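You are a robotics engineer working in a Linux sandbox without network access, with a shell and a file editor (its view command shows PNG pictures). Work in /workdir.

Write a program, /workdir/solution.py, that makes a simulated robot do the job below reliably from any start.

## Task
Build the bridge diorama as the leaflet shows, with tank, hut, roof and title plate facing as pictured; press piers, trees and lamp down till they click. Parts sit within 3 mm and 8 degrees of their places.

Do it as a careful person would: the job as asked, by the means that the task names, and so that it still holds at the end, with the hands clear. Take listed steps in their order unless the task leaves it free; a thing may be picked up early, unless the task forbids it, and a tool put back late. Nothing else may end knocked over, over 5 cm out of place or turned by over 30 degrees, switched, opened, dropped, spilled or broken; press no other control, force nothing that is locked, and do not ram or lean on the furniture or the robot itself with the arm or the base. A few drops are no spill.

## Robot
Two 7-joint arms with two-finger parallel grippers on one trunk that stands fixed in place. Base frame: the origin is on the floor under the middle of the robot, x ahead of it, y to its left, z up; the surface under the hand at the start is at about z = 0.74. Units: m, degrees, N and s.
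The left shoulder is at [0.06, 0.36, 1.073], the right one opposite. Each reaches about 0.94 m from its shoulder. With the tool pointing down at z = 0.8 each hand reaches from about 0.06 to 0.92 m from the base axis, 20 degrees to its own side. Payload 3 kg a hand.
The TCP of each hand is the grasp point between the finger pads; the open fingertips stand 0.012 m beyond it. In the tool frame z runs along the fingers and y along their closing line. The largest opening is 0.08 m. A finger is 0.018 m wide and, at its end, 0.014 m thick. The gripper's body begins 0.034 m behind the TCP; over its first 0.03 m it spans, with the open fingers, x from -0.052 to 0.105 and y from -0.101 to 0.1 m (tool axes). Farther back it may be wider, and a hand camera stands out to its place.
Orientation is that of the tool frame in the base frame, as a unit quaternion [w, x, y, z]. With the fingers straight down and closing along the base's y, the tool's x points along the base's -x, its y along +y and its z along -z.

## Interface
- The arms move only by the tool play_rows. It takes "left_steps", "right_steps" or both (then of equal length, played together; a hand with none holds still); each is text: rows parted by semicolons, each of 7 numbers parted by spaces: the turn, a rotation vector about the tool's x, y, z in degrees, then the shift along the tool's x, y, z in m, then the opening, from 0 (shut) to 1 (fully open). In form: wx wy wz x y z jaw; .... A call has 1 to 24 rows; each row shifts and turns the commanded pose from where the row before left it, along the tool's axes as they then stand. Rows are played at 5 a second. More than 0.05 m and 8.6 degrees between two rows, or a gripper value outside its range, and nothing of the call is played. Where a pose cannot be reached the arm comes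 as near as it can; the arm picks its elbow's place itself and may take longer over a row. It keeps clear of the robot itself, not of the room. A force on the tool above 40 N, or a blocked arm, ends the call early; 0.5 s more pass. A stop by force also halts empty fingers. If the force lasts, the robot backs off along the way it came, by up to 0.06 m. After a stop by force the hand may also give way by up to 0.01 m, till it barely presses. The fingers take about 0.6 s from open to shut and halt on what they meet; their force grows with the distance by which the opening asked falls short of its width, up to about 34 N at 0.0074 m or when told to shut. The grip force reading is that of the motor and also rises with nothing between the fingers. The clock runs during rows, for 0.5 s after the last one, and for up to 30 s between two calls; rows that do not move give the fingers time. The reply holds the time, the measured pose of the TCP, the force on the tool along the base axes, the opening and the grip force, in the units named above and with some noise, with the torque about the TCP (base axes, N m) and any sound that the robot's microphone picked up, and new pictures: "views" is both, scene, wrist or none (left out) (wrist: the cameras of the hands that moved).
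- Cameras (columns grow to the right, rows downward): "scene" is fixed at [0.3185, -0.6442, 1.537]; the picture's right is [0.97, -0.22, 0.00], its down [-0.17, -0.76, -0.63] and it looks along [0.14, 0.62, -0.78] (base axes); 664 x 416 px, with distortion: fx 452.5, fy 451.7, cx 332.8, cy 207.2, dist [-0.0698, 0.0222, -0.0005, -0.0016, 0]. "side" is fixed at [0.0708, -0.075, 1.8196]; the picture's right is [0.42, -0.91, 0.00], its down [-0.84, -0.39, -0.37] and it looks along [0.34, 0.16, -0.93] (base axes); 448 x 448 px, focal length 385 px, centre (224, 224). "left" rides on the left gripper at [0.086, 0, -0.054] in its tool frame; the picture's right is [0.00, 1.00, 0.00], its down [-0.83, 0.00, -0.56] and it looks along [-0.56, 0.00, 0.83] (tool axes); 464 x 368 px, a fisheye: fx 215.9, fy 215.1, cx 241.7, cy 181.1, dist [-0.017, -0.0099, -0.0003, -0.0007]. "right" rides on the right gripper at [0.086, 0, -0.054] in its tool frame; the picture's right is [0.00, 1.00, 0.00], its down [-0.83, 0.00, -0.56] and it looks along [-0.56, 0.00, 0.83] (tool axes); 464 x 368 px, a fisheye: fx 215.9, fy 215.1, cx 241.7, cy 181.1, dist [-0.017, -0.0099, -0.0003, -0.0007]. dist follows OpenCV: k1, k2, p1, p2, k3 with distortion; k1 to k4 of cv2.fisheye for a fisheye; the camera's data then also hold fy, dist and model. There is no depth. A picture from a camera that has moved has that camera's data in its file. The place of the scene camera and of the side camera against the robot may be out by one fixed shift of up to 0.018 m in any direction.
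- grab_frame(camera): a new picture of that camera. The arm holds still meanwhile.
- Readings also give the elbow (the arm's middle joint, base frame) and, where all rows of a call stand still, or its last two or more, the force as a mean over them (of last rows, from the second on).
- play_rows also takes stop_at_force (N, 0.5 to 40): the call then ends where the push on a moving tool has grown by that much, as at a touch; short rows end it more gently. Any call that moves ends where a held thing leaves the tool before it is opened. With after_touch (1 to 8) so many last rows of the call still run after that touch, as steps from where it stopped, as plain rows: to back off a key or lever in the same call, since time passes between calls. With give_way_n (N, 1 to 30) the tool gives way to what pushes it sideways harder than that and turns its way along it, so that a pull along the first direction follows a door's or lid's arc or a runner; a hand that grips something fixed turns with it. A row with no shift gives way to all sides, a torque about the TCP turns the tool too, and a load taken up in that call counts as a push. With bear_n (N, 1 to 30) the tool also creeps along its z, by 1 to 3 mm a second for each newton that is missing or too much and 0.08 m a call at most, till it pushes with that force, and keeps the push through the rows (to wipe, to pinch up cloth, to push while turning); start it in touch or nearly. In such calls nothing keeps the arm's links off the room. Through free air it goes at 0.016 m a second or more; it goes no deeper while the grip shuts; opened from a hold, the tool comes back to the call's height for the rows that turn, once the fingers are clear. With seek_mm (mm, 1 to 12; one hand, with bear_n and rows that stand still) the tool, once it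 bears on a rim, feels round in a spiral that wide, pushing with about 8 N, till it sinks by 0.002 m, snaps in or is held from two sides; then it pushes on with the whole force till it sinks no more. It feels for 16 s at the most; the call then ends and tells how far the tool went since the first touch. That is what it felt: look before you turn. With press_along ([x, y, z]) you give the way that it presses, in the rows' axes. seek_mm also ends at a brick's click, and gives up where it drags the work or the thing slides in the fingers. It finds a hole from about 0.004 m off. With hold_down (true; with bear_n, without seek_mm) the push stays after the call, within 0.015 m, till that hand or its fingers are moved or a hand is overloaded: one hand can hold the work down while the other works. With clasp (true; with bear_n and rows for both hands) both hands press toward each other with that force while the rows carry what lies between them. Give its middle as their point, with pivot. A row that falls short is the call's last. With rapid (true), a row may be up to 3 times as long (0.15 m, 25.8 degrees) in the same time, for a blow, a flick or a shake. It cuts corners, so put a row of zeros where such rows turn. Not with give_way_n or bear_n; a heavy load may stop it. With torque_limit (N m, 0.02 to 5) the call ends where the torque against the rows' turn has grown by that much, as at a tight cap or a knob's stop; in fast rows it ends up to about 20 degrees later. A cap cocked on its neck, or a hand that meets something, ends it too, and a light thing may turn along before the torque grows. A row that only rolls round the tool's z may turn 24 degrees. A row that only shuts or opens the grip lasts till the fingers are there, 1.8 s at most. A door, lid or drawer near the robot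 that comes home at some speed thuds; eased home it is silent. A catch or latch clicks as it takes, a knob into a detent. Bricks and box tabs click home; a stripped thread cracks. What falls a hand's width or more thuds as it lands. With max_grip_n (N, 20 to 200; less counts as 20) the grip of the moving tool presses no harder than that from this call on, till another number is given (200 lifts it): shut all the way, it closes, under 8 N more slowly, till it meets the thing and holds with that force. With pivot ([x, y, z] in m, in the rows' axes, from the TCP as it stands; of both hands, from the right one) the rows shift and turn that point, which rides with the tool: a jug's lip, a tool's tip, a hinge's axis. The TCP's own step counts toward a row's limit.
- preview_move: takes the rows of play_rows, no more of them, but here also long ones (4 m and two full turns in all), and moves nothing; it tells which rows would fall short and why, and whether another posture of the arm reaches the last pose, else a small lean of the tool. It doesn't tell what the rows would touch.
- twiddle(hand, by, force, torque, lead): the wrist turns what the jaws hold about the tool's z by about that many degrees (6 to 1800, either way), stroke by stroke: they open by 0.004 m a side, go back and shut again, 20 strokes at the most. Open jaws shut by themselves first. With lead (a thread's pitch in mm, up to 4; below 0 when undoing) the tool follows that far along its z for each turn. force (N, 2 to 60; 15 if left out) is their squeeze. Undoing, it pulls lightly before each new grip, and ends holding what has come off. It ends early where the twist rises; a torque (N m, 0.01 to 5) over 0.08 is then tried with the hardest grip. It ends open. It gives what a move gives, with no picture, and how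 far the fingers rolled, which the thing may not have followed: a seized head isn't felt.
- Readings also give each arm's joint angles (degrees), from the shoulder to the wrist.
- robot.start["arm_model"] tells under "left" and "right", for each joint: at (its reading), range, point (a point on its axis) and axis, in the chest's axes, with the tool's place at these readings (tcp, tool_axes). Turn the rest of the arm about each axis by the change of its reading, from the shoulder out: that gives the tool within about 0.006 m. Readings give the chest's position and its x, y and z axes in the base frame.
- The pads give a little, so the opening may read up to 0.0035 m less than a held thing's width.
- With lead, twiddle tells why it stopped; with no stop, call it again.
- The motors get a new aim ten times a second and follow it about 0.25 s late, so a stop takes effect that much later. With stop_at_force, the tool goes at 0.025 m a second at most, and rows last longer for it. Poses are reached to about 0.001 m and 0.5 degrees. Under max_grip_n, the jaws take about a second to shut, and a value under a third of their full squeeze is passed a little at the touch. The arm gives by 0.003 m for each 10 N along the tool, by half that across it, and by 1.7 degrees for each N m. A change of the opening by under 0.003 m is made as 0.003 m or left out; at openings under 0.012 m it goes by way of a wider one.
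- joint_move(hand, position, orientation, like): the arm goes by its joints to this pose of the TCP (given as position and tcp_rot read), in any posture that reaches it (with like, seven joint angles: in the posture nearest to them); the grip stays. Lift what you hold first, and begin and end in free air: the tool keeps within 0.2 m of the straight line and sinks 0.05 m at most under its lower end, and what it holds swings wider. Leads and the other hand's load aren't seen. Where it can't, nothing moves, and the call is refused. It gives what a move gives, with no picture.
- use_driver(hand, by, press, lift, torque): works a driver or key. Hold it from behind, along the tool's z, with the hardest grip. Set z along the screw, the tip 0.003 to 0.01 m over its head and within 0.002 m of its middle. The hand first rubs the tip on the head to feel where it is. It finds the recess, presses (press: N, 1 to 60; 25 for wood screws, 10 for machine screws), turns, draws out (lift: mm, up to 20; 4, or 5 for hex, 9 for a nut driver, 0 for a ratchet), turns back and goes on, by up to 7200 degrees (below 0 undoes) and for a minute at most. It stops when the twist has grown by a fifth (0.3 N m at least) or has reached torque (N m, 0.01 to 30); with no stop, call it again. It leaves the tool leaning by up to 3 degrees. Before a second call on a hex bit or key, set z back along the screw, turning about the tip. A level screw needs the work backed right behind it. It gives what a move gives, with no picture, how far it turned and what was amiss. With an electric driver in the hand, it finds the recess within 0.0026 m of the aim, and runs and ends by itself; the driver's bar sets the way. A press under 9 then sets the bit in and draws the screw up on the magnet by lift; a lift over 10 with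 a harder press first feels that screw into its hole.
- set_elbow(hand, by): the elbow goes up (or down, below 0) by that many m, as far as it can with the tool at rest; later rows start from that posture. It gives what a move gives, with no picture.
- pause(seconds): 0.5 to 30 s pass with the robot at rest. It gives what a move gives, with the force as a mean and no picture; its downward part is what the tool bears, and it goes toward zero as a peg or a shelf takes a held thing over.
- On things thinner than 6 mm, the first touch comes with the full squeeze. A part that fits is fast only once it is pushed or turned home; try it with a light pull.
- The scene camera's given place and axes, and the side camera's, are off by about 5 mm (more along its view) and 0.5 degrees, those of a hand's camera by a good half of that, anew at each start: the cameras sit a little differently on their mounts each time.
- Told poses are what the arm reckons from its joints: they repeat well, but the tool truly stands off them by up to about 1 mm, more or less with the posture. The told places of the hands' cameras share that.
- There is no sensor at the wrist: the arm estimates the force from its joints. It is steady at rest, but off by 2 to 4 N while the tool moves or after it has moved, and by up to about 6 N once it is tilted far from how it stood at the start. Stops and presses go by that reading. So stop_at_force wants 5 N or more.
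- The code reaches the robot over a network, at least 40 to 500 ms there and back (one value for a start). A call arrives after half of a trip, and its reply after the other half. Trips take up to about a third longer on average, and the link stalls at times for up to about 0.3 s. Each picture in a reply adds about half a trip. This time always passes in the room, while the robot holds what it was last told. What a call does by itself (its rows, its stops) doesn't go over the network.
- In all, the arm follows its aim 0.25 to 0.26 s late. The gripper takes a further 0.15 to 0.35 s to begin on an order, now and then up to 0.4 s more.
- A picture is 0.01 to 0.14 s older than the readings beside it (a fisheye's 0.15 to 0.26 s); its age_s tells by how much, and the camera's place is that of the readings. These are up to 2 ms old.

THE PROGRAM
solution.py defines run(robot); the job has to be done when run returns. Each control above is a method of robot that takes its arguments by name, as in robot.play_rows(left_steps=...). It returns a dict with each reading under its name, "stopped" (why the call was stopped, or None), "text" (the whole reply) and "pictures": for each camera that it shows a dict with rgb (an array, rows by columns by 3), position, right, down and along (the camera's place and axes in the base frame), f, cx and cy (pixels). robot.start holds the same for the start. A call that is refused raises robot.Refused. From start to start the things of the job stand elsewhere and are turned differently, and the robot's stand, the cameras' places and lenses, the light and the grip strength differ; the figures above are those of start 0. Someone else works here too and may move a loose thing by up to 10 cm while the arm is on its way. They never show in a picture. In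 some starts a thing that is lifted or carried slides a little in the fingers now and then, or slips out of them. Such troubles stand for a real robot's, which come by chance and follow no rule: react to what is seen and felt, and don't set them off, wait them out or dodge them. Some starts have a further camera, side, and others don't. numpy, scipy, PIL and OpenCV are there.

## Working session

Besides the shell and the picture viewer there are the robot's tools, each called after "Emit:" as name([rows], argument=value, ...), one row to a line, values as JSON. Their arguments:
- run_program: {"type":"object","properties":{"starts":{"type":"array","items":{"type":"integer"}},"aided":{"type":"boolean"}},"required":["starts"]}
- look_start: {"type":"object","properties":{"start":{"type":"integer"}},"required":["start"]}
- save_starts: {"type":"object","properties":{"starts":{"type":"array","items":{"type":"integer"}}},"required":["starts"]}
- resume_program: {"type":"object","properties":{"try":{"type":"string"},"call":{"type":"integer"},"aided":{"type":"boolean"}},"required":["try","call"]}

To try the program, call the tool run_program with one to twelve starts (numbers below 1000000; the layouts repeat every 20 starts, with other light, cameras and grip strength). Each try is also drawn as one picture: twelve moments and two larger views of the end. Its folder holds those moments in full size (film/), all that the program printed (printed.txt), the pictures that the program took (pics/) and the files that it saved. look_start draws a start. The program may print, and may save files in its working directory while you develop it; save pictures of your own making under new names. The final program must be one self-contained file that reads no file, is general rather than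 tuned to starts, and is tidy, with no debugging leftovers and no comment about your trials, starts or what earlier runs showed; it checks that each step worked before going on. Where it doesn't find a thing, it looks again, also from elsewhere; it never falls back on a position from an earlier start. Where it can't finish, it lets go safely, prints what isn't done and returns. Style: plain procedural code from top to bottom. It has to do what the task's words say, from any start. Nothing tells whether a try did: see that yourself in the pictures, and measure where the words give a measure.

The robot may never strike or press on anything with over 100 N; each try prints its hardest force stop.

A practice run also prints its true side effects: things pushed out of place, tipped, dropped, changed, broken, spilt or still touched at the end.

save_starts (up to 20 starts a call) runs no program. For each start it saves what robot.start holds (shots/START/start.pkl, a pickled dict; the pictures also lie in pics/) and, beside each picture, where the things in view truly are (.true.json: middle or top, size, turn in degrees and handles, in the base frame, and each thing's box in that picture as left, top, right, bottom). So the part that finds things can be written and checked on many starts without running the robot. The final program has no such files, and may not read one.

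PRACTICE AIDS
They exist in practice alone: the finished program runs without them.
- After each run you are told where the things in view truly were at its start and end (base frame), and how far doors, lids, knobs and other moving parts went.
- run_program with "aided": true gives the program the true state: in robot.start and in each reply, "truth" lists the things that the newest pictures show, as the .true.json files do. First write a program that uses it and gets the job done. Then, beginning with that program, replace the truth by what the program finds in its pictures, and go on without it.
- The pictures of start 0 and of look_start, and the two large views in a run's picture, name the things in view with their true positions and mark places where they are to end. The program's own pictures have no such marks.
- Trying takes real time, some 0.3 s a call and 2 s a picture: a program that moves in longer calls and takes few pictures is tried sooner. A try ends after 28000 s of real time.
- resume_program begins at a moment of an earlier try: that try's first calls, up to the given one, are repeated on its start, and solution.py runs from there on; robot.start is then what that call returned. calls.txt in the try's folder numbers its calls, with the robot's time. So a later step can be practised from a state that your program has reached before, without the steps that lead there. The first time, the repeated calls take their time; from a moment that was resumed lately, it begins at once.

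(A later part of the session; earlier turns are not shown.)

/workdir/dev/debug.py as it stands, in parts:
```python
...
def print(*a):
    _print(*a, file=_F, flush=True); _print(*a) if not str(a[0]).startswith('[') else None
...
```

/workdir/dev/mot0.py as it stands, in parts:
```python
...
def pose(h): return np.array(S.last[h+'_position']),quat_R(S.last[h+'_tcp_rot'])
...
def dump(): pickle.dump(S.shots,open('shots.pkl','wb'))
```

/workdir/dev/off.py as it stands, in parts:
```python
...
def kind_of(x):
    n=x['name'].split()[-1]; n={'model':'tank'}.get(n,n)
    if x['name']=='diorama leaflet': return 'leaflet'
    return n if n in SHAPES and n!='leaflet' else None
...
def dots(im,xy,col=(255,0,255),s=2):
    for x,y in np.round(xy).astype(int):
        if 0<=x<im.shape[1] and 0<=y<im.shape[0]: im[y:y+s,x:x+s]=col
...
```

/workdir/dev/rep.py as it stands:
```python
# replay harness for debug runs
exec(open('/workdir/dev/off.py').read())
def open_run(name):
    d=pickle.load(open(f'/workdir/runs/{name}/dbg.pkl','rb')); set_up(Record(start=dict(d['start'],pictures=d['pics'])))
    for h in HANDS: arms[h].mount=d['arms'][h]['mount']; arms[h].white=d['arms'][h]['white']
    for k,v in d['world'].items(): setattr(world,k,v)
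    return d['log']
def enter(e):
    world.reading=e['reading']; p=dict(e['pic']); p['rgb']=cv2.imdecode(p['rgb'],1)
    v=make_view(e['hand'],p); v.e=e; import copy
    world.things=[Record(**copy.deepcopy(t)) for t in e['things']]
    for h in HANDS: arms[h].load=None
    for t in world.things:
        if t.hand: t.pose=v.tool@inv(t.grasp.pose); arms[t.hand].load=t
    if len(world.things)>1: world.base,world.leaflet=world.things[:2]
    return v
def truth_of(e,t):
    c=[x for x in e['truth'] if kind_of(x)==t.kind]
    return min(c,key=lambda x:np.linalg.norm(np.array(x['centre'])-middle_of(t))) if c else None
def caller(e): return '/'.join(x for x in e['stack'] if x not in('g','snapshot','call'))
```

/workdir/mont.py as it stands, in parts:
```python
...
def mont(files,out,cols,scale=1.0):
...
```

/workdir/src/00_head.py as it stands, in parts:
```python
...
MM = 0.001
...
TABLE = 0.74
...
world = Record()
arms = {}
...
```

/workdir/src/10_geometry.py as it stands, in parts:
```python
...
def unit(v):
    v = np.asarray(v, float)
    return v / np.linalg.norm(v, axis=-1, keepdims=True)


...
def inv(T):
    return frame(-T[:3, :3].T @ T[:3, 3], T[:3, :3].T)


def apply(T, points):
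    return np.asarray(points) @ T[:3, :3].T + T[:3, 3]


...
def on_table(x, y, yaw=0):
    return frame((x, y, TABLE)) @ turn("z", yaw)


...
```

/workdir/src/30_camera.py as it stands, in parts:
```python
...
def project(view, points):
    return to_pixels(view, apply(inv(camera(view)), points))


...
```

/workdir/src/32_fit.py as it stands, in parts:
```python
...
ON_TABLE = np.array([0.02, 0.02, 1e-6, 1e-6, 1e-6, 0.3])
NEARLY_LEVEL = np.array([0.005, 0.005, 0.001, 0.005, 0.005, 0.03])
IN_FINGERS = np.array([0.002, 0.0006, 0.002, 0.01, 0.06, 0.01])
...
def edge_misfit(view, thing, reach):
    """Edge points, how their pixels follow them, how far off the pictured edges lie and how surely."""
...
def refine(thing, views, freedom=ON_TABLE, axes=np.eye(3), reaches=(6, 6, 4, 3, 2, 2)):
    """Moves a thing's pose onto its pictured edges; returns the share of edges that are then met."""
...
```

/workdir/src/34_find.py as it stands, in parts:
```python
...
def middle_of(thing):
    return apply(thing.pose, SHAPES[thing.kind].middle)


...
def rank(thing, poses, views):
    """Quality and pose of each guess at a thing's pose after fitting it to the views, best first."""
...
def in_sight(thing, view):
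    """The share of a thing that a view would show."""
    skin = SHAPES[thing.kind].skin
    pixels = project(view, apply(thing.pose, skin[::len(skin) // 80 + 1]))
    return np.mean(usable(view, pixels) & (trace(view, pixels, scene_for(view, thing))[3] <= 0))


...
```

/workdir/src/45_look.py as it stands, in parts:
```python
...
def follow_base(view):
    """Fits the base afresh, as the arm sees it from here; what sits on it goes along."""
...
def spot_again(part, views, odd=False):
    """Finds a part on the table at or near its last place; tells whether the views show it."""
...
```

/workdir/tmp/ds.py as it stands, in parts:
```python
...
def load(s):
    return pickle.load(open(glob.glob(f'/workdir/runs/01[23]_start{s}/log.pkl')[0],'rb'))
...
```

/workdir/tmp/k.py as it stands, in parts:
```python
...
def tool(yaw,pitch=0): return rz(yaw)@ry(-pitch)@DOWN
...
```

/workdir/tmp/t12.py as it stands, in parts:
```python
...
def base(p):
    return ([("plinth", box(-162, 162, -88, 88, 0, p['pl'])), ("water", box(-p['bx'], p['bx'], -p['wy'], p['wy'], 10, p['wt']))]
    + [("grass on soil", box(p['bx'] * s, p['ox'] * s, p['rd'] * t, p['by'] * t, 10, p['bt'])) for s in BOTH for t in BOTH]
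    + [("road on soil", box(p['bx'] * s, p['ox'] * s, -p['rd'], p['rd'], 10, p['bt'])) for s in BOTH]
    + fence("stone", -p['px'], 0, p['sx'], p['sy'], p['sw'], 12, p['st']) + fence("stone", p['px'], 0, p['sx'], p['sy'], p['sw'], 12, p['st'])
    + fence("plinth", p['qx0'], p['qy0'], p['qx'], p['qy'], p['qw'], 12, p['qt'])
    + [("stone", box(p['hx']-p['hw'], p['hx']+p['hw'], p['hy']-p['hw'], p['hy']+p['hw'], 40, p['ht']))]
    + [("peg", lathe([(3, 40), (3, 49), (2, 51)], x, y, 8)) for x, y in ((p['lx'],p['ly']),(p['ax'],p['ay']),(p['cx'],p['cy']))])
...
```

View /workdir/tmp/a.png

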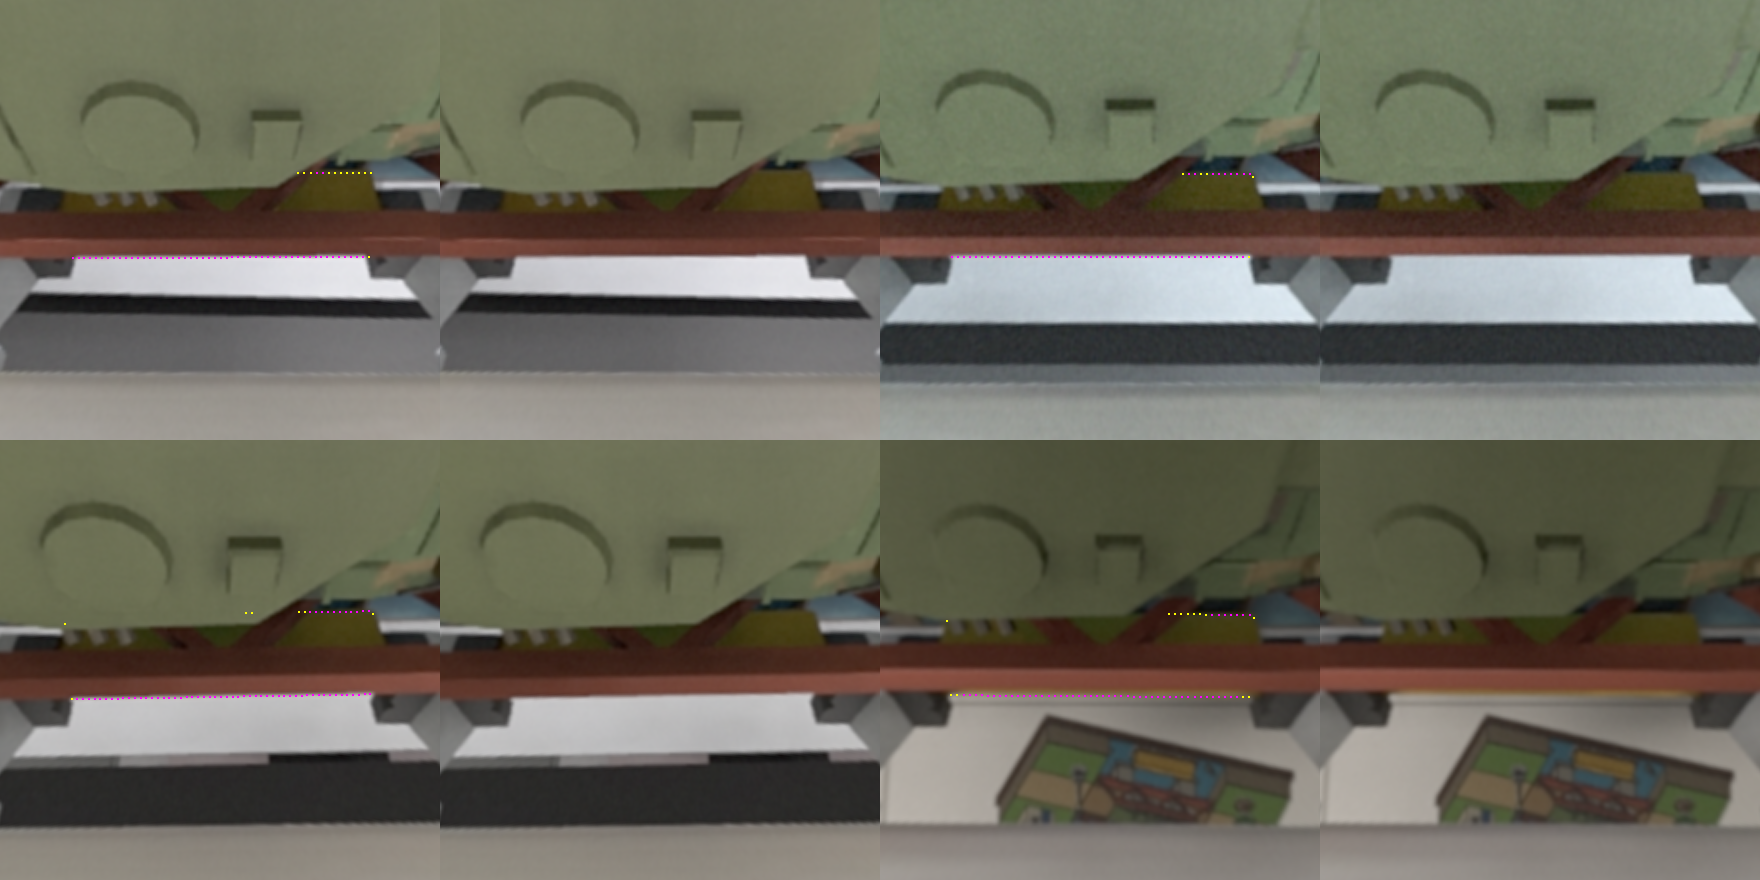

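```bash
cd /workdir && cat > tmp/t31.py <<'E'
# in-hand estimators vs truth, in tool axes; collects cases
exec(open('/workdir/dev/rep.py').read())
import collections
res=collections.defaultdict(list)
for r in sorted(glob.glob('/workdir/runs/01[45]_start*')):
    r=r.split('/')[-1]; log=open_run(r); s=r.split('start')[1]
    for i,e in enumerate(log[:-1]):
        if 'line_up' in e['stack'] and 'pick' in log[i-1]['stack'] and 'line_up' in log[i+1]['stack']:
            v=enter(e); p=arms[v.hand].load
            if p.rested[2,3]>TABLE+.005: continue
            nominal=p.grasp.pose; v=enter(log[i+1]); p=arms[v.hand].load; x=truth_of(v.e,p); b=truth_of(v.e,world.base)
            if not x or not b: continue
            R=v.tool[:3,:3]; ax=np.array([unit(R[:,0]*(1,1,0)),unit(R[:,1]*(1,1,0)),(0,0,1)]); row=[]
            p.pose=v.tool@inv(nominal); row.append(ax@(middle_of(p)-x['centre'])/MM)
            for fr in(IN_FINGERS,np.array([2e-3,1e-3,1e-5,1e-3,.01,.01])):
                p.pose=v.tool@inv(nominal); met=refine(p,[v],fr,R,reaches=(6,4,3,2,2)); row.append(ax@(middle_of(p)-x['centre'])/MM)
            try: follow_base(v)
            except Trouble: pass
            be=ax@(middle_of(world.base)-b['centre'])/MM
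            res[p.kind].append((s,v.hand[0],np.array(row),be,in_sight(p,v),met))
for k,L in res.items():
    A=np.array([l[2] for l in L]); B=np.array([l[3] for l in L])
    print(k,len(L),'base',B.mean(0),B.std(0))
    for j,n in enumerate(('nominal','free','zfixed')): D=A[:,j]-B; print('   ',n,'abs',A[:,j].mean(0),A[:,j].std(0),'rel',D.mean(0),D.std(0),' x:',D[:,0].round(1))
E
export OMP_NUM_THREADS=1 OPENBLAS_NUM_THREADS=1; python3 tmp/t31.py
```

```text
pier 22 base [-0.56  0.31  0.96] [0.58 0.31 0.18]
    nominal abs [-0.15  0.06 -0.13] [0.83 0.39 0.68] rel [ 0.42 -0.25 -1.09] [0.92 0.39 0.62]  x: [ 1.4  1.3  0.2  0.6  0.5  0.3 -0.1  0.5  1.   0.5  0.7 -0.8  0.2 -2.   0.9  1.   0.3 -1.8  1.   2.   0.9  0.6]
    free abs [-1.23  0.3  -1.  ] [0.48 0.4  0.76] rel [-0.66 -0.01 -1.96] [0.49 0.4  0.7 ]  x: [-0.8 -0.2 -1.5 -0.4 -1.5 -1.  -1.2 -1.2 -0.7  0.2 -0.1 -1.3 -0.8 -0.8 -0.5 -0.  -0.8 -0.6 -0.6  0.1 -0.2 -0.7]
    zfixed abs [-0.63  0.33 -0.14] [0.51 0.4  0.68] rel [-0.07  0.01 -1.1 ] [0.53 0.4  0.63]  x: [ 0.5  0.2 -0.8  0.3 -0.4 -0.1 -0.9 -0.2  0.5  0.4  0.2 -1.3 -0.4 -0.9  0.4  0.4 -0.4 -0.4  0.2  0.7  0.4  0.3]
deck 10 base [-0.4   0.11  1.15] [0.74 0.48 0.16]
    nominal abs [-0.85 -0.19 -0.03] [1.48 0.36 0.3 ] rel [-0.45 -0.31 -1.18] [1.39 0.59 0.35]  x: [-0.5 -0.6 -0.2 -4.   0.6  1.  -0.6  1.3 -0.8 -0.6]
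    free abs [-1.26 -0.02  0.32] [1.71 0.33 0.29] rel [-0.86 -0.14 -0.83] [1.48 0.56 0.28]  x: [-0.9 -0.6 -0.9 -5.  -0.2  0.3 -0.7  0.5  0.  -1. ]
    zfixed abs [-1.29  0.   -0.01] [1.69 0.34 0.3 ] rel [-0.89 -0.11 -1.15] [1.47 0.56 0.36]  x: [-0.9 -0.7 -0.9 -5.1 -0.3  0.2 -0.7  0.4  0.  -1. ]
tank 9 base [-0.28  0.71  1.21] [0.79 0.77 0.3 ]
    nominal abs [ 0.06 -0.01 -0.43] [0.78 0.58 0.32] rel [ 0.35 -0.72 -1.63] [0.73 0.72 0.39]  x: [ 1.9  0.4 -0.6  0.9  0.5  0.3 -0.1 -0.7  0.5]
    free abs [-0.02  0.5  -0.37] [0.99 0.62 0.57] rel [ 0.26 -0.21 -1.58] [0.91 0.57 0.47]  x: [ 1.7  0.3 -0.3  1.8  0.3 -0.  -0.4 -1.2  0.2]
    zfixed abs [-0.15  0.45 -0.39] [0.76 0.54 0.34] rel [ 0.13 -0.27 -1.6 ] [0.58 0.64 0.38]  x: [ 1.   0.3 -0.2  0.8  0.4 -0.1 -0.3 -1.1  0.2]
truss 19 base [0.48 0.09 0.99] [0.53 0.5  0.24]
    nominal abs [-0.13  0.09 -0.15] [0.54 0.62 0.48] rel [-0.61 -0.   -1.14] [0.58 0.61 0.56]  x: [-1.  -1.  -0.4 -1.  -0.4  0.  -0.8  0.7  0.1 -0.3 -1.2 -1.2  0.5 -1.  -0.6 -0.6 -1.2 -1.4 -0.8]
    free abs [-0.57  0.28 -0.4 ] [0.55 0.56 0.58] rel [-1.05  0.19 -1.39] [0.53 0.58 0.58]  x: [-1.7 -1.5 -0.5 -1.1 -0.9 -0.5 -1.3 -0.1 -1.  -0.9 -1.3 -1.  -0.  -1.9 -1.1 -0.6 -2.  -1.2 -1.4]
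    zfixed abs [-0.61  0.27 -0.2 ] [0.58 0.59 0.44] rel [-1.09  0.18 -1.19] [0.54 0.6  0.52]  x: [-1.8 -1.4 -0.7 -1.  -0.9 -0.5 -1.3 -0.1 -1.2 -0.9 -1.5 -1.3  0.3 -1.9 -1.  -1.1 -1.8 -1.5 -1.1]
plate 11 base [-0.17  1.18  0.82] [0.51 1.03 0.25]
    nominal abs [-0.22  0.29  0.32] [0.42 0.31 1.07] rel [-0.05 -0.88 -0.5 ] [0.45 0.98 1.12]  x: [ 0.8 -0.4  0.1 -0.7 -0.3 -0.1 -0.1  0.1  0.5 -0.7  0.2]
    free abs [-0.68  0.38  0.28] [1.09 0.34 1.53] rel [-0.52 -0.8  -0.55] [0.94 1.   1.6 ]  x: [-2.1 -1.1 -0.1 -1.4  0.7  0.2 -0.8 -1.1 -0.7  1.4 -0.7]
    zfixed abs [-0.69  0.39  0.33] [1.43 0.37 1.07] rel [-0.53 -0.79 -0.5 ] [1.49 0.84 1.12]  x: [-0.7 -0.3  0.2 -2.1 -3.9  2.5  0.1 -0.3 -1.  -0.6  0.3]
hut 9 base [-1.03  0.55  0.73] [0.85 0.67 0.61]
    nominal abs [-0.24  0.03  0.15] [0.69 0.5  0.31] rel [ 0.79 -0.52 -0.58] [0.48 0.5  0.51]  x: [0.4 1.  0.9 0.  0.2 0.7 1.3 1.1 1.5]
    free abs [-0.86  0.5  -0.22] [0.51 0.85 0.23] rel [ 0.17 -0.05 -0.95] [0.56 0.61 0.55]  x: [ 0.3 -0.3  0.6 -1.  -0.2 -0.   0.4  0.9  0.7]
    zfixed abs [-0.6   0.51  0.16] [0.48 0.87 0.32] rel [ 0.44 -0.04 -0.58] [0.57 0.61 0.52]  x: [ 0.8  0.3  1.1 -0.8 -0.2  0.3  0.9  0.8  0.7]
roof 8 base [-1.16  0.21 -0.06] [0.63 0.48 0.12]
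    nominal abs [-0.14 -0.21  0.25] [0.68 0.53 0.31] rel [ 1.02 -0.42  0.31] [1.06 0.64 0.3 ]  x: [ 0.4 -0.5  3.   0.3  0.3  1.4  1.2  2.1]
    free abs [-0.99  0.22 -0.14] [0.67 0.38 0.5 ] rel [ 0.17  0.01 -0.08] [0.89 0.58 0.51]  x: [-0.3  0.   1.9 -1.1 -0.6  0.4  0.1  1.1]
    zfixed abs [-0.6   0.24  0.25] [0.61 0.4  0.31] rel [0.56 0.02 0.31] [0.74 0.6  0.3 ]  x: [ 0.2  0.1  2.  -0.2 -0.4  0.8  0.7  1.2]
lamp 8 base [-0.34  0.03  0.74] [0.73 0.71 0.48]
    nominal abs [0.33 0.02 0.01] [0.51 0.38 0.44] rel [ 0.66 -0.01 -0.72] [0.69 0.68 0.55]  x: [0.8 0.2 0.3 0.8 0.2 2.4 0.3 0.3]
    free abs [0.79 0.46 0.52] [0.54 0.68 0.37] rel [ 1.13  0.43 -0.22] [0.43 0.72 0.48]  x: [1.  0.9 0.9 1.4 0.8 1.9 1.5 0.5]
    zfixed abs [0.11 0.48 0.07] [0.66 0.69 0.39] rel [ 0.45  0.45 -0.66] [0.27 0.74 0.53]  x: [0.6 0.7 0.2 0.6 0.2 0.3 0.9 0.1]
tree 16 base [-0.63  0.91  0.56] [0.57 1.48 0.42]
    nominal abs [0.16 0.24 0.22] [0.6  0.56 0.39] rel [ 0.8  -0.67 -0.34] [0.36 1.22 0.67]  x: [1.2 1.  0.4 0.5 0.2 0.9 1.4 0.8 1.  0.9 0.3 0.3 1.  1.3 0.7 0.7]
    free abs [-0.51  0.66 -0.23] [0.53 0.7  0.44] rel [ 0.12 -0.25 -0.79] [0.5  1.09 0.61]  x: [-0.2  0.1 -0.4  0.3 -0.7  0.2  0.8  0.4  0.2  0.  -0.3 -0.6 -0.1  0.7  0.5  1.2]
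    zfixed abs [0.05 0.66 0.21] [0.52 0.74 0.4 ] rel [ 0.69 -0.25 -0.35] [0.43 1.07 0.68]  x: [ 0.5  0.5  0.5  1.1 -0.3  0.9  1.5  1.   1.1  0.4  0.2  0.3  0.3  0.9  1.1  1. ]
```

```bash
cd /workdir && cat > tmp/t32.py <<'E'
exec(open('/workdir/dev/rep.py').read())
for r in sys.argv[1:]:
    d=pickle.load(open(f'/workdir/runs/{r}/dbg.pkl','rb')); last={}
    for i,e in enumerate(d['log']):
        for x in e['truth']:
            if kind_of(x)=='base':
                c=np.r_[np.array(x['centre'])*1000,x['yaw']]
                if 'b' in last and abs(c-last['b']).max()>1.1: print(r,'pic',i+1,'call',e['call'],caller(e),c-last['b'])
                last['b']=c
E
python3 tmp/t32.py 015_start{0,2,3,4,6,7,9,10}; grep -n "^\[3[5-7][0-9] " runs/015_start2/log.txt | cut -c1-170 | awk '!(s==$0){print} {s=$0}' | head -30;  grep "^\[2[678][0-9] " runs/015_start10/log.txt | cut -c1-170 | awk '!(s==$0){print} {s=$0}' | head -20
```

```text
015_start2 pic 37 call 199 <module>/run/run/build/fit_part [-4.  2.  0.  0.]
015_start2 pic 54 call 292 <module>/run/run/build/fit_part [ 1.  2.  0. -3.]
015_start6 pic 36 call 204 fit_part/insert/line_up/look_at_load [-2. -2.  0.  0.]
015_start7 pic 56 call 299 fit_part/insert/line_up/look_at_load [-2. -1.  0.  0.]
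015_start7 pic 60 call 322 build/fit_part/lay/look_at_load [-3.  0.  0.  0.]
015_start7 pic 69 call 368 <module>/run/run/build/fit_part [-1.  2.  0.  0.]
015_start7 pic 76 call 402 <module>/run/run/build/fit_part [-3.  0.  0. -1.]
015_start9 pic 69 call 367 <module>/run/run/build/fit_part [0. 3. 0. 1.]
015_start9 pic 75 call 399 <module>/run/run/build/fit_part [-3.  0.  0.  0.]
015_start10 pic 53 call 280 <module>/run/run/build/fit_part [-1. -1.  0.  4.]
140:[350 626s p64] PLAN lamp cpu 2.8: r 0.1 w4 tilt0 at [ 441.4 -230. ] > r 0.2 w4 tilt0 at [508.6  55.1] final
141:[355 636s p65]   spot lamp True cpu 0.7 est-true [-1.7 -1.4  0.5]  tilt 0.0/0
142:[359 643s p65]   pick True gap 3.7
143:[362 646s p66]   load gap 3.7 at [-0.8  0.9 43.4] est-true [-1.4 -1.8  0.5]  tilt 1.0/0
144:[362 646s p66]     base est-true [ 0.6 -1.5  0.1] yaw -0.6 tilt 0.1/0 z -0.4
145:[365 651s p67]   load gap 3.7 at [-1.2  1.  43.1] est-true [-0.9 -2.3  0.4]  tilt 0.8/0
146:[365 651s p67]     base est-true [ 0.7 -1.   0.7] yaw -0.5 tilt 0.4/0 z 0.2
147:[367 655s p67]     height 8.5 F [-0.3 -0.5  0. ]
148:[367 655s p67]     height 8.5 F [-0.3 -0.5  0. ]
149:[367 655s p67]     height 8.5 F [-0.3 -0.5  0. ]
150:[370 657s p68]   load gap 3.7 at [-1.4  1.  42.9] est-true [-1.3 -2.7  1.1]  tilt 0.1/1
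151:[370 657s p68]     base est-true [ 0.7 -1.1  0.8] yaw -0.5 tilt 0.4/0 z 0.3
152:[372 660s p68]     height 9.9 F [-0.2  0.6  0.5]
153:[373 660s p68]    play_rows stopped: stopped in row 2 (right hand): it sank and bears again, or is held from two sides; the commanded pose is now the measured one hea
154:[373 660s p68]   SEEK : [[1.0, 0.0, 0.0], [0.0, 1.0, 0.0], [0.0, 0.0, 1.0]] stopped in row 2 (right hand): it sank and bears again, or is held from two sides; the com
155:[373 664s p68]     height 2.8 F [-0.1 -0.5  2.1]
156:[376 668s p68]     press True F 15.7 (unloaded 0.4)
[262 455s p49]   pick True gap 75.3
[265 460s p50]   load gap 75.3 at [ 0.   1.2 19.1] est-true [-2.4  0.2 -0.9] yaw -0.1 tilt 0.9/0
[265 460s p50]     base est-true [-0.9  1.2  0.3] yaw 0.3 tilt 0.3/0 z -0.2
[268 464s p51]   load gap 75.3 at [ 0.   0.7 18.5] est-true [-1.8 -0.2 -0.6] yaw 0.3 tilt 0.3/0
[268 464s p51]     base est-true [-1.2 -0.6  0.4] yaw 0.1 tilt 0.1/0 z -0.1
[270 468s p51]     height 3.6 F [-2.9 -1.  -0.1]
[273 470s p52]   load gap 75.3 at [ 0.   0.1 17.4] est-true [-0.6 -0.   0.2] yaw 0.4 tilt 1.4/0
[273 470s p52]     base est-true [-0.7 -0.7  0.5] yaw 0.1 tilt 0.1/0 z -0.0
[275 474s p52]     height 2.3 F [-0.8 -0.9 -0.2]
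[276 474s p52]    play_rows stopped: stopped in row 2 (right hand): it sank and bears again, or is held from two sides; the commanded pose is now the measured one heard: 
[276 474s p52]   SEEK : [[1.0, 0.0, 0.0], [0.0, 1.0, 0.0], [0.0, 0.0, 1.0]] stopped in row 2 (right hand): it sank and bears again, or is held from two sides; the command
[276 490s p52]     height 1.3 F [-3.3 -0.8 -1.6]
[280 494s p53]     base est-true [0.3 0.3 0.5] yaw -3.9 tilt 0.1/0 z -0.0
[280 494s p53]   SITS plate True seat [ -0.5 -73.2  12.7] agree 0.57 est-true [-1.9  5.3 -0.9] yaw -1.6 tilt 1.5/0 TRUE on base [  0.  -71.2] foot 14.0 mid 23.0 yaw 0.0 t
[280 494s p53] PLAN hut cpu 2.5: r 0.4 w36 tilt0 at [242.8  54.5] > r 0.2 w36 tilt0 at [467.6 -70.6] final
[284 502s p54]   spot hut True cpu 1.0 est-true [ 0.3  0.5 -0. ] yaw -0.1 tilt 0.0/0
[284 502s p54]   facing True est-true [ 0.3  0.5 -0. ] yaw -0.1 tilt 0.0/0
[284 502s p54]   pick False gap 48.0
[284 502s p54] PLAN hut cpu 2.8: r 0.4 w36 tilt0 at [242.3  54.5] > r 0.2 w36 tilt0 at [467.6 -70.6] final
[288 509s p55]   spot hut True cpu 1.1 est-true [ 0.3  0.4 -0. ] yaw -0.0 tilt 0.0/0
```

```bash
cd /workdir && grep -v "base est\|height\|load gap" runs/015_start0/log.txt | cut -c1-170 | sed -n '1,200p' | awk '!(s==$0){print} {s=$0}' | grep -B3 -A7 "Trying again" | head -75
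```

```text
[53 69s p16] PLAN pier cpu 2.3: l 0.1 w15 tilt30 at [330.2 394.4] > l 0.7 w15 tilt30 at [469.3 622. ] relay
[57 103s p17]   spot pier True cpu 1.0 est-true [-0.   0.4 -0. ]  tilt 90.0/90
[57 103s p17]   facing True est-true [-0.   0.4 -0. ]  tilt 90.0/90
Trying again: the fingers met something beside the pier.
[60 108s p17] PLAN pier cpu 2.3: l 0.1 w15 tilt30 at [333.3 396.5] > l 0.6 w15 tilt30 at [469.3 622.1] relay
[64 113s p18]   spot pier True cpu 1.0 est-true [-0.2 -0.6 -0. ]  tilt 90.0/90
[64 113s p18]   facing True est-true [-0.2 -0.6 -0. ]  tilt 90.0/90
[64 113s p18]   pick False gap 29.7
[64 113s p18] PLAN pier cpu 1.9: l 1.3 w15 tilt30 at [332.  467.1] > l 0.2 w15 tilt60 at [422. 625.] relay
[68 123s p19]   spot pier True cpu 1.2 est-true [-0.1 -0.6 -0. ]  tilt 90.0/90
[72 130s p19]   pick True gap 14.7
--
[176 276s p35]   spot tank True cpu 0.4 est-true [ 0.7 -0.6 -0.9] yaw 0.2 tilt 0.0/0
[176 276s p35]   facing True est-true [ 0.7 -0.6 -0.9] yaw 0.2 tilt 0.0/0
[180 281s p35]    play_rows stopped: stopped in row 5 (left hand): the held thing left the tool; the commanded pose is now the measured one heard: None
Trying again: the tank is caught.
[181 284s p35] PLAN tank cpu 0.2: l 0.0 held > l 1.6 w50 tilt0 at [465.6 142.3] final
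Trying again: the tank is not in the fingers.
[191 294s p38]   spot tank False cpu 0.1 est-true [104.5 394.9 110.4] yaw 119.1 tilt 0.1/0
[194 297s p39]   spot tank False cpu 0.3 est-true [104.5 394.9 110.4] yaw 119.1 tilt 0.1/0
[219 324s p47]   hunted tank est-true [-0.3 -1.4 -0.9] yaw 0.9 tilt 0.0/0
[219 324s p47] PLAN tank cpu 0.4: l 0.4 w50 tilt0 at [ 360.9 -254.5] > l 1.6 w50 tilt0 at [465.6 142.3] final
[224 339s p48]   spot tank True cpu 0.5 est-true [ 0.3 -0.5 -0.9] yaw 0.3 tilt 0.0/0
[224 339s p48]   facing True est-true [ 0.3 -0.5 -0.9] yaw 0.3 tilt 0.0/0
[228 346s p48]   pick True gap 49.5
--
[343 508s p71]   spot roof True cpu 0.4 est-true [-0.6 -0.5  0.6] yaw 1.3 tilt 0.0/0
[347 514s p71]   pick True gap 42.1
[348 514s p71]    joint_move stopped: stopped (right hand): the held thing left the tool; the commanded pose is now the measured one heard: thud
Trying again: the right arm was stopped on its way.
[355 523s p73]   spot roof False cpu 1.2 est-true [-42.2 -44.2 125.5] yaw 56.3 tilt 0.6/149
[358 528s p74]   spot roof False cpu 1.7 est-true [-42.2 -44.2 125.5] yaw 56.3 tilt 0.6/149
[384 559s p82]   hunted roof est-true [ 0.8 -3.7  1.6] yaw -89.2 tilt 0.0/149
[384 559s p82] PLAN roof cpu 1.9: l 0.3 w42 tilt0 at [600.8  14.3] > l 1.2 w42 tilt0 at [517.4  27.9] final
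[389 570s p83]   spot roof False cpu 0.3 est-true [ 0.8 -3.7  1.6] yaw -89.2 tilt 0.0/149
Trying again: the roof is not where it was.
[396 577s p85]   spot roof False cpu 1.4 est-true [ 0.8 -3.7  1.6] yaw -89.2 tilt 0.0/149
[399 582s p86]   spot roof False cpu 1.7 est-true [ 0.8 -3.7  1.6] yaw -89.2 tilt 0.0/149
[424 608s p94]   hunted roof est-true [ 0.6 -3.8  1.6] yaw -88.5 tilt 0.0/149
[424 608s p94] PLAN roof cpu 2.3: l 0.3 w42 tilt0 at [600.6  14.2] > l 1.2 w42 tilt0 at [517.4  27.9] final
[429 620s p95]   spot roof False cpu 0.3 est-true [ 0.6 -3.8  1.6] yaw -88.5 tilt 0.0/149
Trying again: the roof is not where it was.
[436 627s p97]   spot roof False cpu 1.1 est-true [ 0.6 -3.8  1.6] yaw -88.5 tilt 0.0/149
[439 631s p98]   spot roof False cpu 1.5 est-true [ 0.6 -3.8  1.6] yaw -88.5 tilt 0.0/149
[464 657s p106]   hunted roof est-true [ 0.6 -4.   1.6] yaw -88.7 tilt 0.0/149
[464 657s p106] PLAN roof cpu 1.6: l 0.3 w42 tilt0 at [600.6  14. ] > l 1.2 w42 tilt0 at [517.4  27.9] final
[469 666s p107]   spot roof False cpu 0.3 est-true [ 0.6 -4.   1.6] yaw -88.7 tilt 0.0/149
Trying again: the roof is not where it was.
[476 674s p109]   spot roof False cpu 1.3 est-true [ 0.6 -4.   1.6] yaw -88.7 tilt 0.0/149
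[479 678s p110]   spot roof False cpu 1.6 est-true [ 0.6 -4.   1.6] yaw -88.7 tilt 0.0/149
[504 704s p118]   hunted roof est-true [ 0.7 -3.5  1.6] yaw -88.9 tilt 0.0/149
[504 704s p118] PLAN roof cpu 2.2: l 0.3 w42 tilt0 at [600.7  14.5] > l 1.2 w42 tilt0 at [517.4  27.9] final
[509 716s p119]   spot roof False cpu 0.4 est-true [ 0.7 -3.5  1.6] yaw -88.9 tilt 0.0/149
Trying again: the roof is not where it was.
[516 723s p121]   spot roof False cpu 1.4 est-true [ 0.7 -3.5  1.6] yaw -88.9 tilt 0.0/149
[519 728s p122]   spot roof False cpu 1.7 est-true [ 0.7 -3.5  1.6] yaw -88.9 tilt 0.0/149
[544 756s p130]   hunted roof est-true [ 0.5 -3.9  1.6] yaw -88.8 tilt 0.0/149
[544 756s p130] PLAN roof cpu 2.0: l 0.3 w42 tilt0 at [600.5  14.1] > l 1.2 w42 tilt0 at [517.4  27.9] final
[549 768s p131]   spot roof False cpu 0.3 est-true [ 0.5 -3.9  1.6] yaw -88.8 tilt 0.0/149
Trying again: the roof is not where it was.
[556 775s p133]   spot roof False cpu 1.3 est-true [ 0.5 -3.9  1.6] yaw -88.8 tilt 0.0/149
[559 779s p134]   spot roof False cpu 1.6 est-true [ 0.5 -3.9  1.6] yaw -88.8 tilt 0.0/149
[584 807s p142]   hunted roof est-true [ 0.7 -3.8  1.6] yaw -88.7 tilt 0.0/149
[584 807s p142] PLAN roof cpu 1.9: l 0.3 w42 tilt0 at [600.7  14.2] > l 1.2 w42 tilt0 at [517.4  27.9] final
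[589 817s p143]   spot roof False cpu 0.4 est-true [ 0.7 -3.8  1.6] yaw -88.7 tilt 0.0/149
Trying again: the roof is not where it was.
[596 824s p145]   spot roof False cpu 1.3 est-true [ 0.7 -3.8  1.6] yaw -88.7 tilt 0.0/149
[599 829s p146]   spot roof False cpu 1.6 est-true [ 0.7 -3.8  1.6] yaw -88.7 tilt 0.0/149
[624 858s p154]   hunted roof est-true [ 0.5 -3.9  1.6] yaw -88.9 tilt 0.0/149
[624 858s p154] PLAN roof cpu 1.9: l 0.3 w42 tilt0 at [600.5  14.1] > l 1.2 w42 tilt0 at [517.4  27.9] final
[629 869s p155]   spot roof False cpu 0.3 est-true [ 0.5 -3.9  1.6] yaw -88.9 tilt 0.0/149
Trying again: the roof is not where it was.
[636 876s p157]   spot roof False cpu 1.4 est-true [ 0.5 -3.9  1.6] yaw -88.9 tilt 0.0/149
[639 880s p158]   spot roof False cpu 1.8 est-true [ 0.5 -3.9  1.6] yaw -88.9 tilt 0.0/149
[664 908s p166]   hunted roof est-true [ 0.6 -3.6  1.6] yaw -88.6 tilt 0.0/149
```

```bash
cd /workdir && cat > tmp/t33.py <<'E'
# nominal grasp vs truth for every load picture: find slides
exec(open('/workdir/dev/rep.py').read())
for r in sys.argv[1:]:
    log=open_run(r); nominal=None
    for i,e in enumerate(log):
        if 'look_at_load' not in e['stack']: nominal=None; continue
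        v=enter(e); p=arms[v.hand].load
        if not p: continue
        if nominal is None: nominal=p.grasp.pose; n=0
        n+=1; p.pose=v.tool@inv(nominal); x=truth_of(e,p)
        if not x or n>2: continue
        d=v.tool[:3,:3].T@(np.array(x['centre'])-middle_of(p))/MM; tilt=math.degrees(math.acos(min(1,p.pose[2,2])))
        if np.linalg.norm(d)>1.9 or abs(tilt-x['tilt'])>2.5: print(r,'pic',i+1,n,p.kind,v.hand,'true-nominal (tool)',d,f"tilt {tilt:.0f}/{x['tilt']}",'gap',round(v.gap,1),caller(e).split('/')[-3:-1])
E
python3 tmp/t33.py 014_start1 015_start{0,2,3,4,5,6,7,9,10}; sed -n 56,62p runs/015_start0/calls.txt
```

```text
014_start1 pic 32 1 deck left true-nominal (tool) [ 1.74 -1.13  0.1 ] tilt 0/1 gap 55.1 ['insert', 'line_up']
014_start1 pic 33 2 deck left true-nominal (tool) [ 2.01 -0.07  0.3 ] tilt 0/1 gap 55.1 ['insert', 'line_up']
015_start0 pic 36 1 tank left true-nominal (tool) [-398.02  -91.05  111.13] tilt 0/0 gap 0.0 ['insert', 'line_up']
015_start2 pic 34 1 deck left true-nominal (tool) [ 5.04  0.96 -0.06] tilt 0/0 gap 55.2 ['insert', 'line_up']
015_start2 pic 35 2 deck left true-nominal (tool) [ 4.9   0.54 -0.26] tilt 1/1 gap 55.2 ['insert', 'line_up']
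015_start2 pic 77 1 tree left true-nominal (tool) [-1.58  1.02  0.69] tilt 0/2 gap 25.1 ['fit_part', 'lay']
015_start3 pic 20 1 pier left true-nominal (tool) [0.99 0.22 2.5 ] tilt 0/0 gap 19.1 ['insert', 'line_up']
015_start3 pic 21 2 pier left true-nominal (tool) [1.13 0.   2.37] tilt 2/2 gap 19.1 ['insert', 'line_up']
015_start3 pic 40 1 truss left true-nominal (tool) [-0.16 -0.71  1.8 ] tilt 0/2 gap 4.0 ['insert', 'line_up']
015_start3 pic 57 1 plate left true-nominal (tool) [ 0.2  -0.28  2.35] tilt 0/1 gap 74.9 ['insert', 'line_up']
015_start3 pic 58 2 plate left true-nominal (tool) [ 0.12 -0.68  2.05] tilt 0/1 gap 74.9 ['insert', 'line_up']
015_start3 pic 80 1 tree left true-nominal (tool) [-0.12 -0.15  2.77] tilt 0/2 gap 24.8 ['fit_part', 'lay']
015_start4 pic 36 1 tank right true-nominal (tool) [419.95 -60.49 112.6 ] tilt 0/0 gap 0.0 ['insert', 'line_up']
015_start5 pic 22 1 pier left true-nominal (tool) [ 1.73 -0.72 -0.61] tilt 0/0 gap 19.2 ['insert', 'line_up']
015_start5 pic 23 2 pier left true-nominal (tool) [ 2.03 -0.55 -0.36] tilt 2/2 gap 19.2 ['insert', 'line_up']
015_start5 pic 26 1 pier left true-nominal (tool) [-1.43 -0.58  1.8 ] tilt 0/1 gap 19.2 ['insert', 'line_up']
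015_start5 pic 27 2 pier left true-nominal (tool) [-1.48  0.09  2.4 ] tilt 0/1 gap 19.2 ['insert', 'line_up']
015_start5 pic 34 1 pier left true-nominal (tool) [ 1.48 -0.74 -3.5 ] tilt 0/1 gap 19.4 ['insert', 'line_up']
015_start5 pic 35 2 pier left true-nominal (tool) [ 1.89 -0.15 -3.5 ] tilt 0/1 gap 19.4 ['insert', 'line_up']
015_start6 pic 32 1 pier right true-nominal (tool) [ 0.79  0.03 -2.3 ] tilt 0/0 gap 19.4 ['insert', 'line_up']
015_start6 pic 33 2 pier right true-nominal (tool) [ 0.85  0.3  -1.78] tilt 1/1 gap 19.4 ['insert', 'line_up']
015_start6 pic 36 1 pier right true-nominal (tool) [-2.5  -0.38  2.68] tilt 1/2 gap 19.1 ['insert', 'line_up']
015_start6 pic 37 2 pier right true-nominal (tool) [-1.97  0.5   2.71] tilt 0/3 gap 19.1 ['insert', 'line_up']
015_start7 pic 21 2 pier left true-nominal (tool) [ 2.   -0.01 -0.5 ] tilt 0/0 gap 19.2 ['insert', 'line_up']
015_start7 pic 52 1 plate left true-nominal (tool) [ 0.55 -0.19  2.25] tilt 0/2 gap 75.2 ['insert', 'line_up']
015_start7 pic 53 2 plate left true-nominal (tool) [1.03 0.13 2.84] tilt 1/1 gap 75.2 ['insert', 'line_up']
015_start7 pic 90 1 tree left true-nominal (tool) [-0.53  0.09  0.01] tilt 0/3 gap 25.5 ['fit_part', 'lay']
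015_start9 pic 44 1 truss left true-nominal (tool) [ 2.07 -0.42 -2.44] tilt 0/1 gap 4.3 ['insert', 'line_up']
015_start9 pic 45 2 truss left true-nominal (tool) [ 2.28  0.42 -2.73] tilt 1/0 gap 4.3 ['insert', 'line_up']
015_start9 pic 52 1 truss left true-nominal (tool) [ 2.98 -0.45 -1.84] tilt 0/0 gap 4.3 ['insert', 'line_up']
015_start9 pic 53 2 truss left true-nominal (tool) [ 2.93 -0.05 -2.44] tilt 0/0 gap 4.3 ['insert', 'line_up']
015_start9 pic 56 1 truss left true-nominal (tool) [ 0.29  0.02 -3.03] tilt 0/1 gap 4.7 ['fit_part', 'lay']
015_start9 pic 62 1 truss left true-nominal (tool) [ 1.99  0.03 -1.93] tilt 0/0 gap 4.3 ['insert', 'line_up']
015_start9 pic 63 2 truss left true-nominal (tool) [ 1.26 -0.25 -1.93] tilt 0/0 gap 4.3 ['insert', 'line_up']
56 103.3 s play_rows
57 103.4 s grab_frame
58 105.4 s play_rows
59 107.0 s play_rows
60 108.4 s play_rows
61 111.6 s joint_move
62 112.4 s play_rows
```

```bash
cd /workdir && cat > tmp/t34.py <<'E'
exec(open('/workdir/dev/rep.py').read())
import collections
res=[]
PRI=dict(nominal=None,x0=[1e-5,1.5e-3,2e-3,.005,.005,.01],x15=[1.5e-4,1.5e-3,2e-3,.005,.005,.01],x3=[3e-4,1.5e-3,2e-3,.005,.005,.01],free=[2e-3,1.5e-3,2e-3,.005,.005,.01],z0=[2e-3,1.5e-3,1e-5,.005,.005,.01])
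BP=dict(level=NEARLY_LEVEL,flat=np.array([.005,.005,.001,1e-6,1e-6,.03]),table=ON_TABLE)
for r in sys.argv[2:]:
    log=open_run(r); s=r.split('start')[1]
    for i,e in enumerate(log[:-1]):
        if 'line_up' in e['stack'] and 'pick' in log[i-1]['stack'] and 'line_up' in log[i+1]['stack']:
            v=enter(e); p=arms[v.hand].load
            if p.rested[2,3]>TABLE+.005: continue
            nominal=p.grasp.pose; out=dict(kind=p.kind,run=r,hand=v.hand)
            for n in(0,1):
                v=enter(log[i+n]); p=arms[v.hand].load; x=truth_of(v.e,p); b=truth_of(v.e,world.base)
                if not x or not b: break
                R=v.tool[:3,:3]; ax=np.array([unit(R[:,0]*(1,1,0)),unit(R[:,1]*(1,1,0)),(0,0,1)])
                for k,fr in PRI.items():
                    p.pose=v.tool@inv(nominal)
                    if fr: refine(p,[v],np.array(fr),ax.T,reaches=(6,4,3,2,2))
                    out[k,n]=ax@(middle_of(p)-x['centre'])/MM
                b0=world.base.pose; at=apply(inv(b0),middle_of(p))
                for k,fr in BP.items():
                    world.base.pose=on_table(*b0[:2,3],math.degrees(math.atan2(b0[1,0],b0[0,0]))); refine(world.base,[v],fr,reaches=(6,4,3,2,2))
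                    at[2]=.03; out[k,n]=ax@(apply(world.base.pose,at)-apply(on_table(*b['centre'][:2],b['yaw']),at))/MM
            else: res.append(out)
pickle.dump(res,open(sys.argv[1],'wb'))
E
export OMP_NUM_THREADS=1 OPENBLAS_NUM_THREADS=1; (python3 tmp/t34.py tmp/e1.pkl 014_start1 015_start{0,2,3,4} & python3 tmp/t34.py tmp/e2.pkl 015_start{5,6,7,9,10}; wait); cat > tmp/t35.py <<'E'
import pickle,numpy as np,sys
np.set_printoptions(precision=2,suppress=True,linewidth=200)
res=sum([pickle.load(open(f,'rb')) for f in sys.argv[1:]],[]); res=[r for r in res if r['kind'] not in('plate',) and abs(r['nominal',1][0])<3.5]
print(len(res))
for pn in(0,1):
  for p in 'nominal x0 x15 x3 free z0'.split():
    print(p,pn,end=': ')
    for b,bn in(('level',1),('flat',1),('table',1),('table',0),('flat',0)):
        D=np.array([r[p,pn]-r[b,bn] for r in res]); print(f'{b}{bn} x {D[:,0].mean():.2f}±{D[:,0].std():.2f} y {D[:,1].mean():.2f}±{D[:,1].std():.2f} z {D[:,2].mean():.2f}±{D[:,2].std():.2f}',end=' | ') if (b,bn) in(('level',1),('table',1),('table',0)) else print(f'{b}{bn} x {D[:,0].mean():.2f}±{D[:,0].std():.2f}',end=' | ')
    print()
E
python3 tmp/t35.py tmp/e1.pkl tmp/e2.pkl
```

```text
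98
nominal 0: level1 x 0.27±0.91 y -0.29±0.74 z -0.05±0.87 | flat1 x 0.26±0.91 | table1 x 0.25±0.88 y -0.33±0.73 z 0.02±0.50 | table0 x 0.03±0.92 y -0.20±0.70 z 0.02±0.50 | flat0 x 0.03±0.94 | 
x0 0: level1 x 0.27±0.91 y 0.07±0.66 z 0.01±0.98 | flat1 x 0.26±0.91 | table1 x 0.25±0.88 y 0.03±0.65 z 0.08±0.70 | table0 x 0.03±0.92 y 0.16±0.62 z 0.08±0.70 | flat0 x 0.03±0.94 | 
x15 0: level1 x 0.17±0.90 y 0.09±0.67 z -0.04±0.95 | flat1 x 0.16±0.90 | table1 x 0.15±0.87 y 0.05±0.65 z 0.03±0.67 | table0 x -0.07±0.91 y 0.17±0.62 z 0.03±0.67 | flat0 x -0.06±0.93 | 
x3 0: level1 x 0.05±0.89 y 0.09±0.67 z -0.11±0.91 | flat1 x 0.05±0.88 | table1 x 0.04±0.85 y 0.05±0.65 z -0.05±0.64 | table0 x -0.19±0.89 y 0.18±0.62 z -0.05±0.64 | flat0 x -0.18±0.91 | 
free 0: level1 x -0.28±0.95 y 0.09±0.65 z -0.31±0.97 | flat1 x -0.29±0.96 | table1 x -0.30±0.93 y 0.05±0.64 z -0.25±0.81 | table0 x -0.52±0.93 y 0.18±0.61 z -0.25±0.81 | flat0 x -0.52±0.95 | 
z0 0: level1 x 0.02±0.96 y 0.09±0.66 z -0.05±0.87 | flat1 x 0.01±0.97 | table1 x 0.00±0.92 y 0.05±0.64 z 0.02±0.50 | table0 x -0.22±0.88 y 0.17±0.62 z 0.02±0.50 | flat0 x -0.22±0.91 | 
nominal 1: level1 x 0.33±0.88 y -0.30±0.74 z -0.09±0.92 | flat1 x 0.33±0.88 | table1 x 0.32±0.85 y -0.34±0.73 z -0.03±0.51 | table0 x 0.09±0.92 y -0.21±0.76 z -0.03±0.51 | flat0 x 0.10±0.94 | 
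x0 1: level1 x 0.33±0.88 y 0.09±0.69 z -0.09±1.07 | flat1 x 0.33±0.88 | table1 x 0.32±0.85 y 0.05±0.67 z -0.02±0.76 | table0 x 0.09±0.92 y 0.18±0.70 z -0.02±0.76 | flat0 x 0.10±0.94 | 
x15 1: level1 x 0.27±0.86 y 0.10±0.70 z -0.12±1.05 | flat1 x 0.26±0.86 | table1 x 0.25±0.82 y 0.06±0.67 z -0.05±0.73 | table0 x 0.03±0.91 y 0.19±0.70 z -0.05±0.73 | flat0 x 0.03±0.93 | 
x3 1: level1 x 0.15±0.85 y 0.10±0.69 z -0.18±1.01 | flat1 x 0.14±0.85 | table1 x 0.13±0.81 y 0.06±0.67 z -0.11±0.71 | table0 x -0.09±0.90 y 0.19±0.70 z -0.11±0.71 | flat0 x -0.09±0.92 | 
free 1: level1 x -0.17±0.91 y 0.10±0.69 z -0.38±1.02 | flat1 x -0.18±0.91 | table1 x -0.18±0.87 y 0.06±0.67 z -0.31±0.78 | table0 x -0.41±0.93 y 0.19±0.70 z -0.31±0.78 | flat0 x -0.40±0.95 | 
z0 1: level1 x 0.09±0.90 y 0.09±0.67 z -0.09±0.92 | flat1 x 0.09±0.91 | table1 x 0.08±0.85 y 0.05±0.65 z -0.03±0.51 | table0 x -0.15±0.85 y 0.18±0.69 z -0.03±0.51 | flat0 x -0.14±0.88 | 
```

```bash
cd /workdir && cat > tmp/t36.py <<'E'
exec(open('/workdir/dev/rep.py').read())
# t36 run:pic:kind ... -> full picture with the edges of the thing as the program had it after the picture
ims=[]
for a in sys.argv[1:]:
    r,n,kind=a.split(':'); log=open_run(r); e=log[int(n)-1]; v=enter(e)
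    c=[t for t in world.things if t.kind==kind]; t=min(c,key=lambda t:np.linalg.norm(middle_of(t)-v.tool[:3,3]))
    if not t.hand: print('before',(middle_of(t)-truth_of(e,t)['centre'])/MM); print(rank(t,[t.pose],[v])[0][0]); spot_again(t,[v])
    print(a,caller(e),(middle_of(t)-truth_of(e,t)['centre'])/MM)
    im=cv2.resize(np.clip(v.rgb[...,::-1],0,255).astype(np.uint8),None,fx=1.5,fy=1.5); P,sl,off,w=edge_misfit(v,t,2); px=project(v,P)*1.5
    dots(im,px[w>.3]); dots(im,px[w<=.3],(0,255,255)); ims.append(im[:480,40:680])
mont(ims,'/workdir/tmp/a.png',2,1)
E
python3 tmp/t36.py 015_start2:33:deck 015_start2:35:deck; grep -n "deck" runs/015_start2/log.txt | cut -c1-170
```

```text
before [ 2.92 -1.07  0.3 ]
0.48452643983343147
015_start2:33:deck run/build/fit_part/pick [ 5.04 -0.78  0.3 ]
015_start2:35:deck fit_part/insert/line_up/look_at_load [-0.37 -5.88 -0.13]
1:[53 85s p16] survey cpu 40 ['base', 'leaflet', 'deck', 'tank', 'roof', 'truss', 'truss', 'plate', 'tree', 'tree', 'hut', 'pier', 'pier', 'lamp'] {'left': array([ 1.9, -
44:[171 310s p32] PLAN deck cpu 0.6: l 0.7 w56 tilt0 at [527.9 410.9] > l 0.1 w56 tilt0 at [561.  150.2] final
45:[175 315s p33]   spot deck True cpu 0.5 est-true [ 5.  -0.8  0.3] yaw -0.6 tilt 0.0/0
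60:[199 366s p37]   SITS deck True seat [ 0.5 -0.1 35.6] agree 0.98 est-true [-0.1 -1.4  0.7] yaw -1.5 tilt 2.0/0 TRUE on base [0. 0.] foot 34.0 mid 40.0 yaw -180.0 tilt 
```

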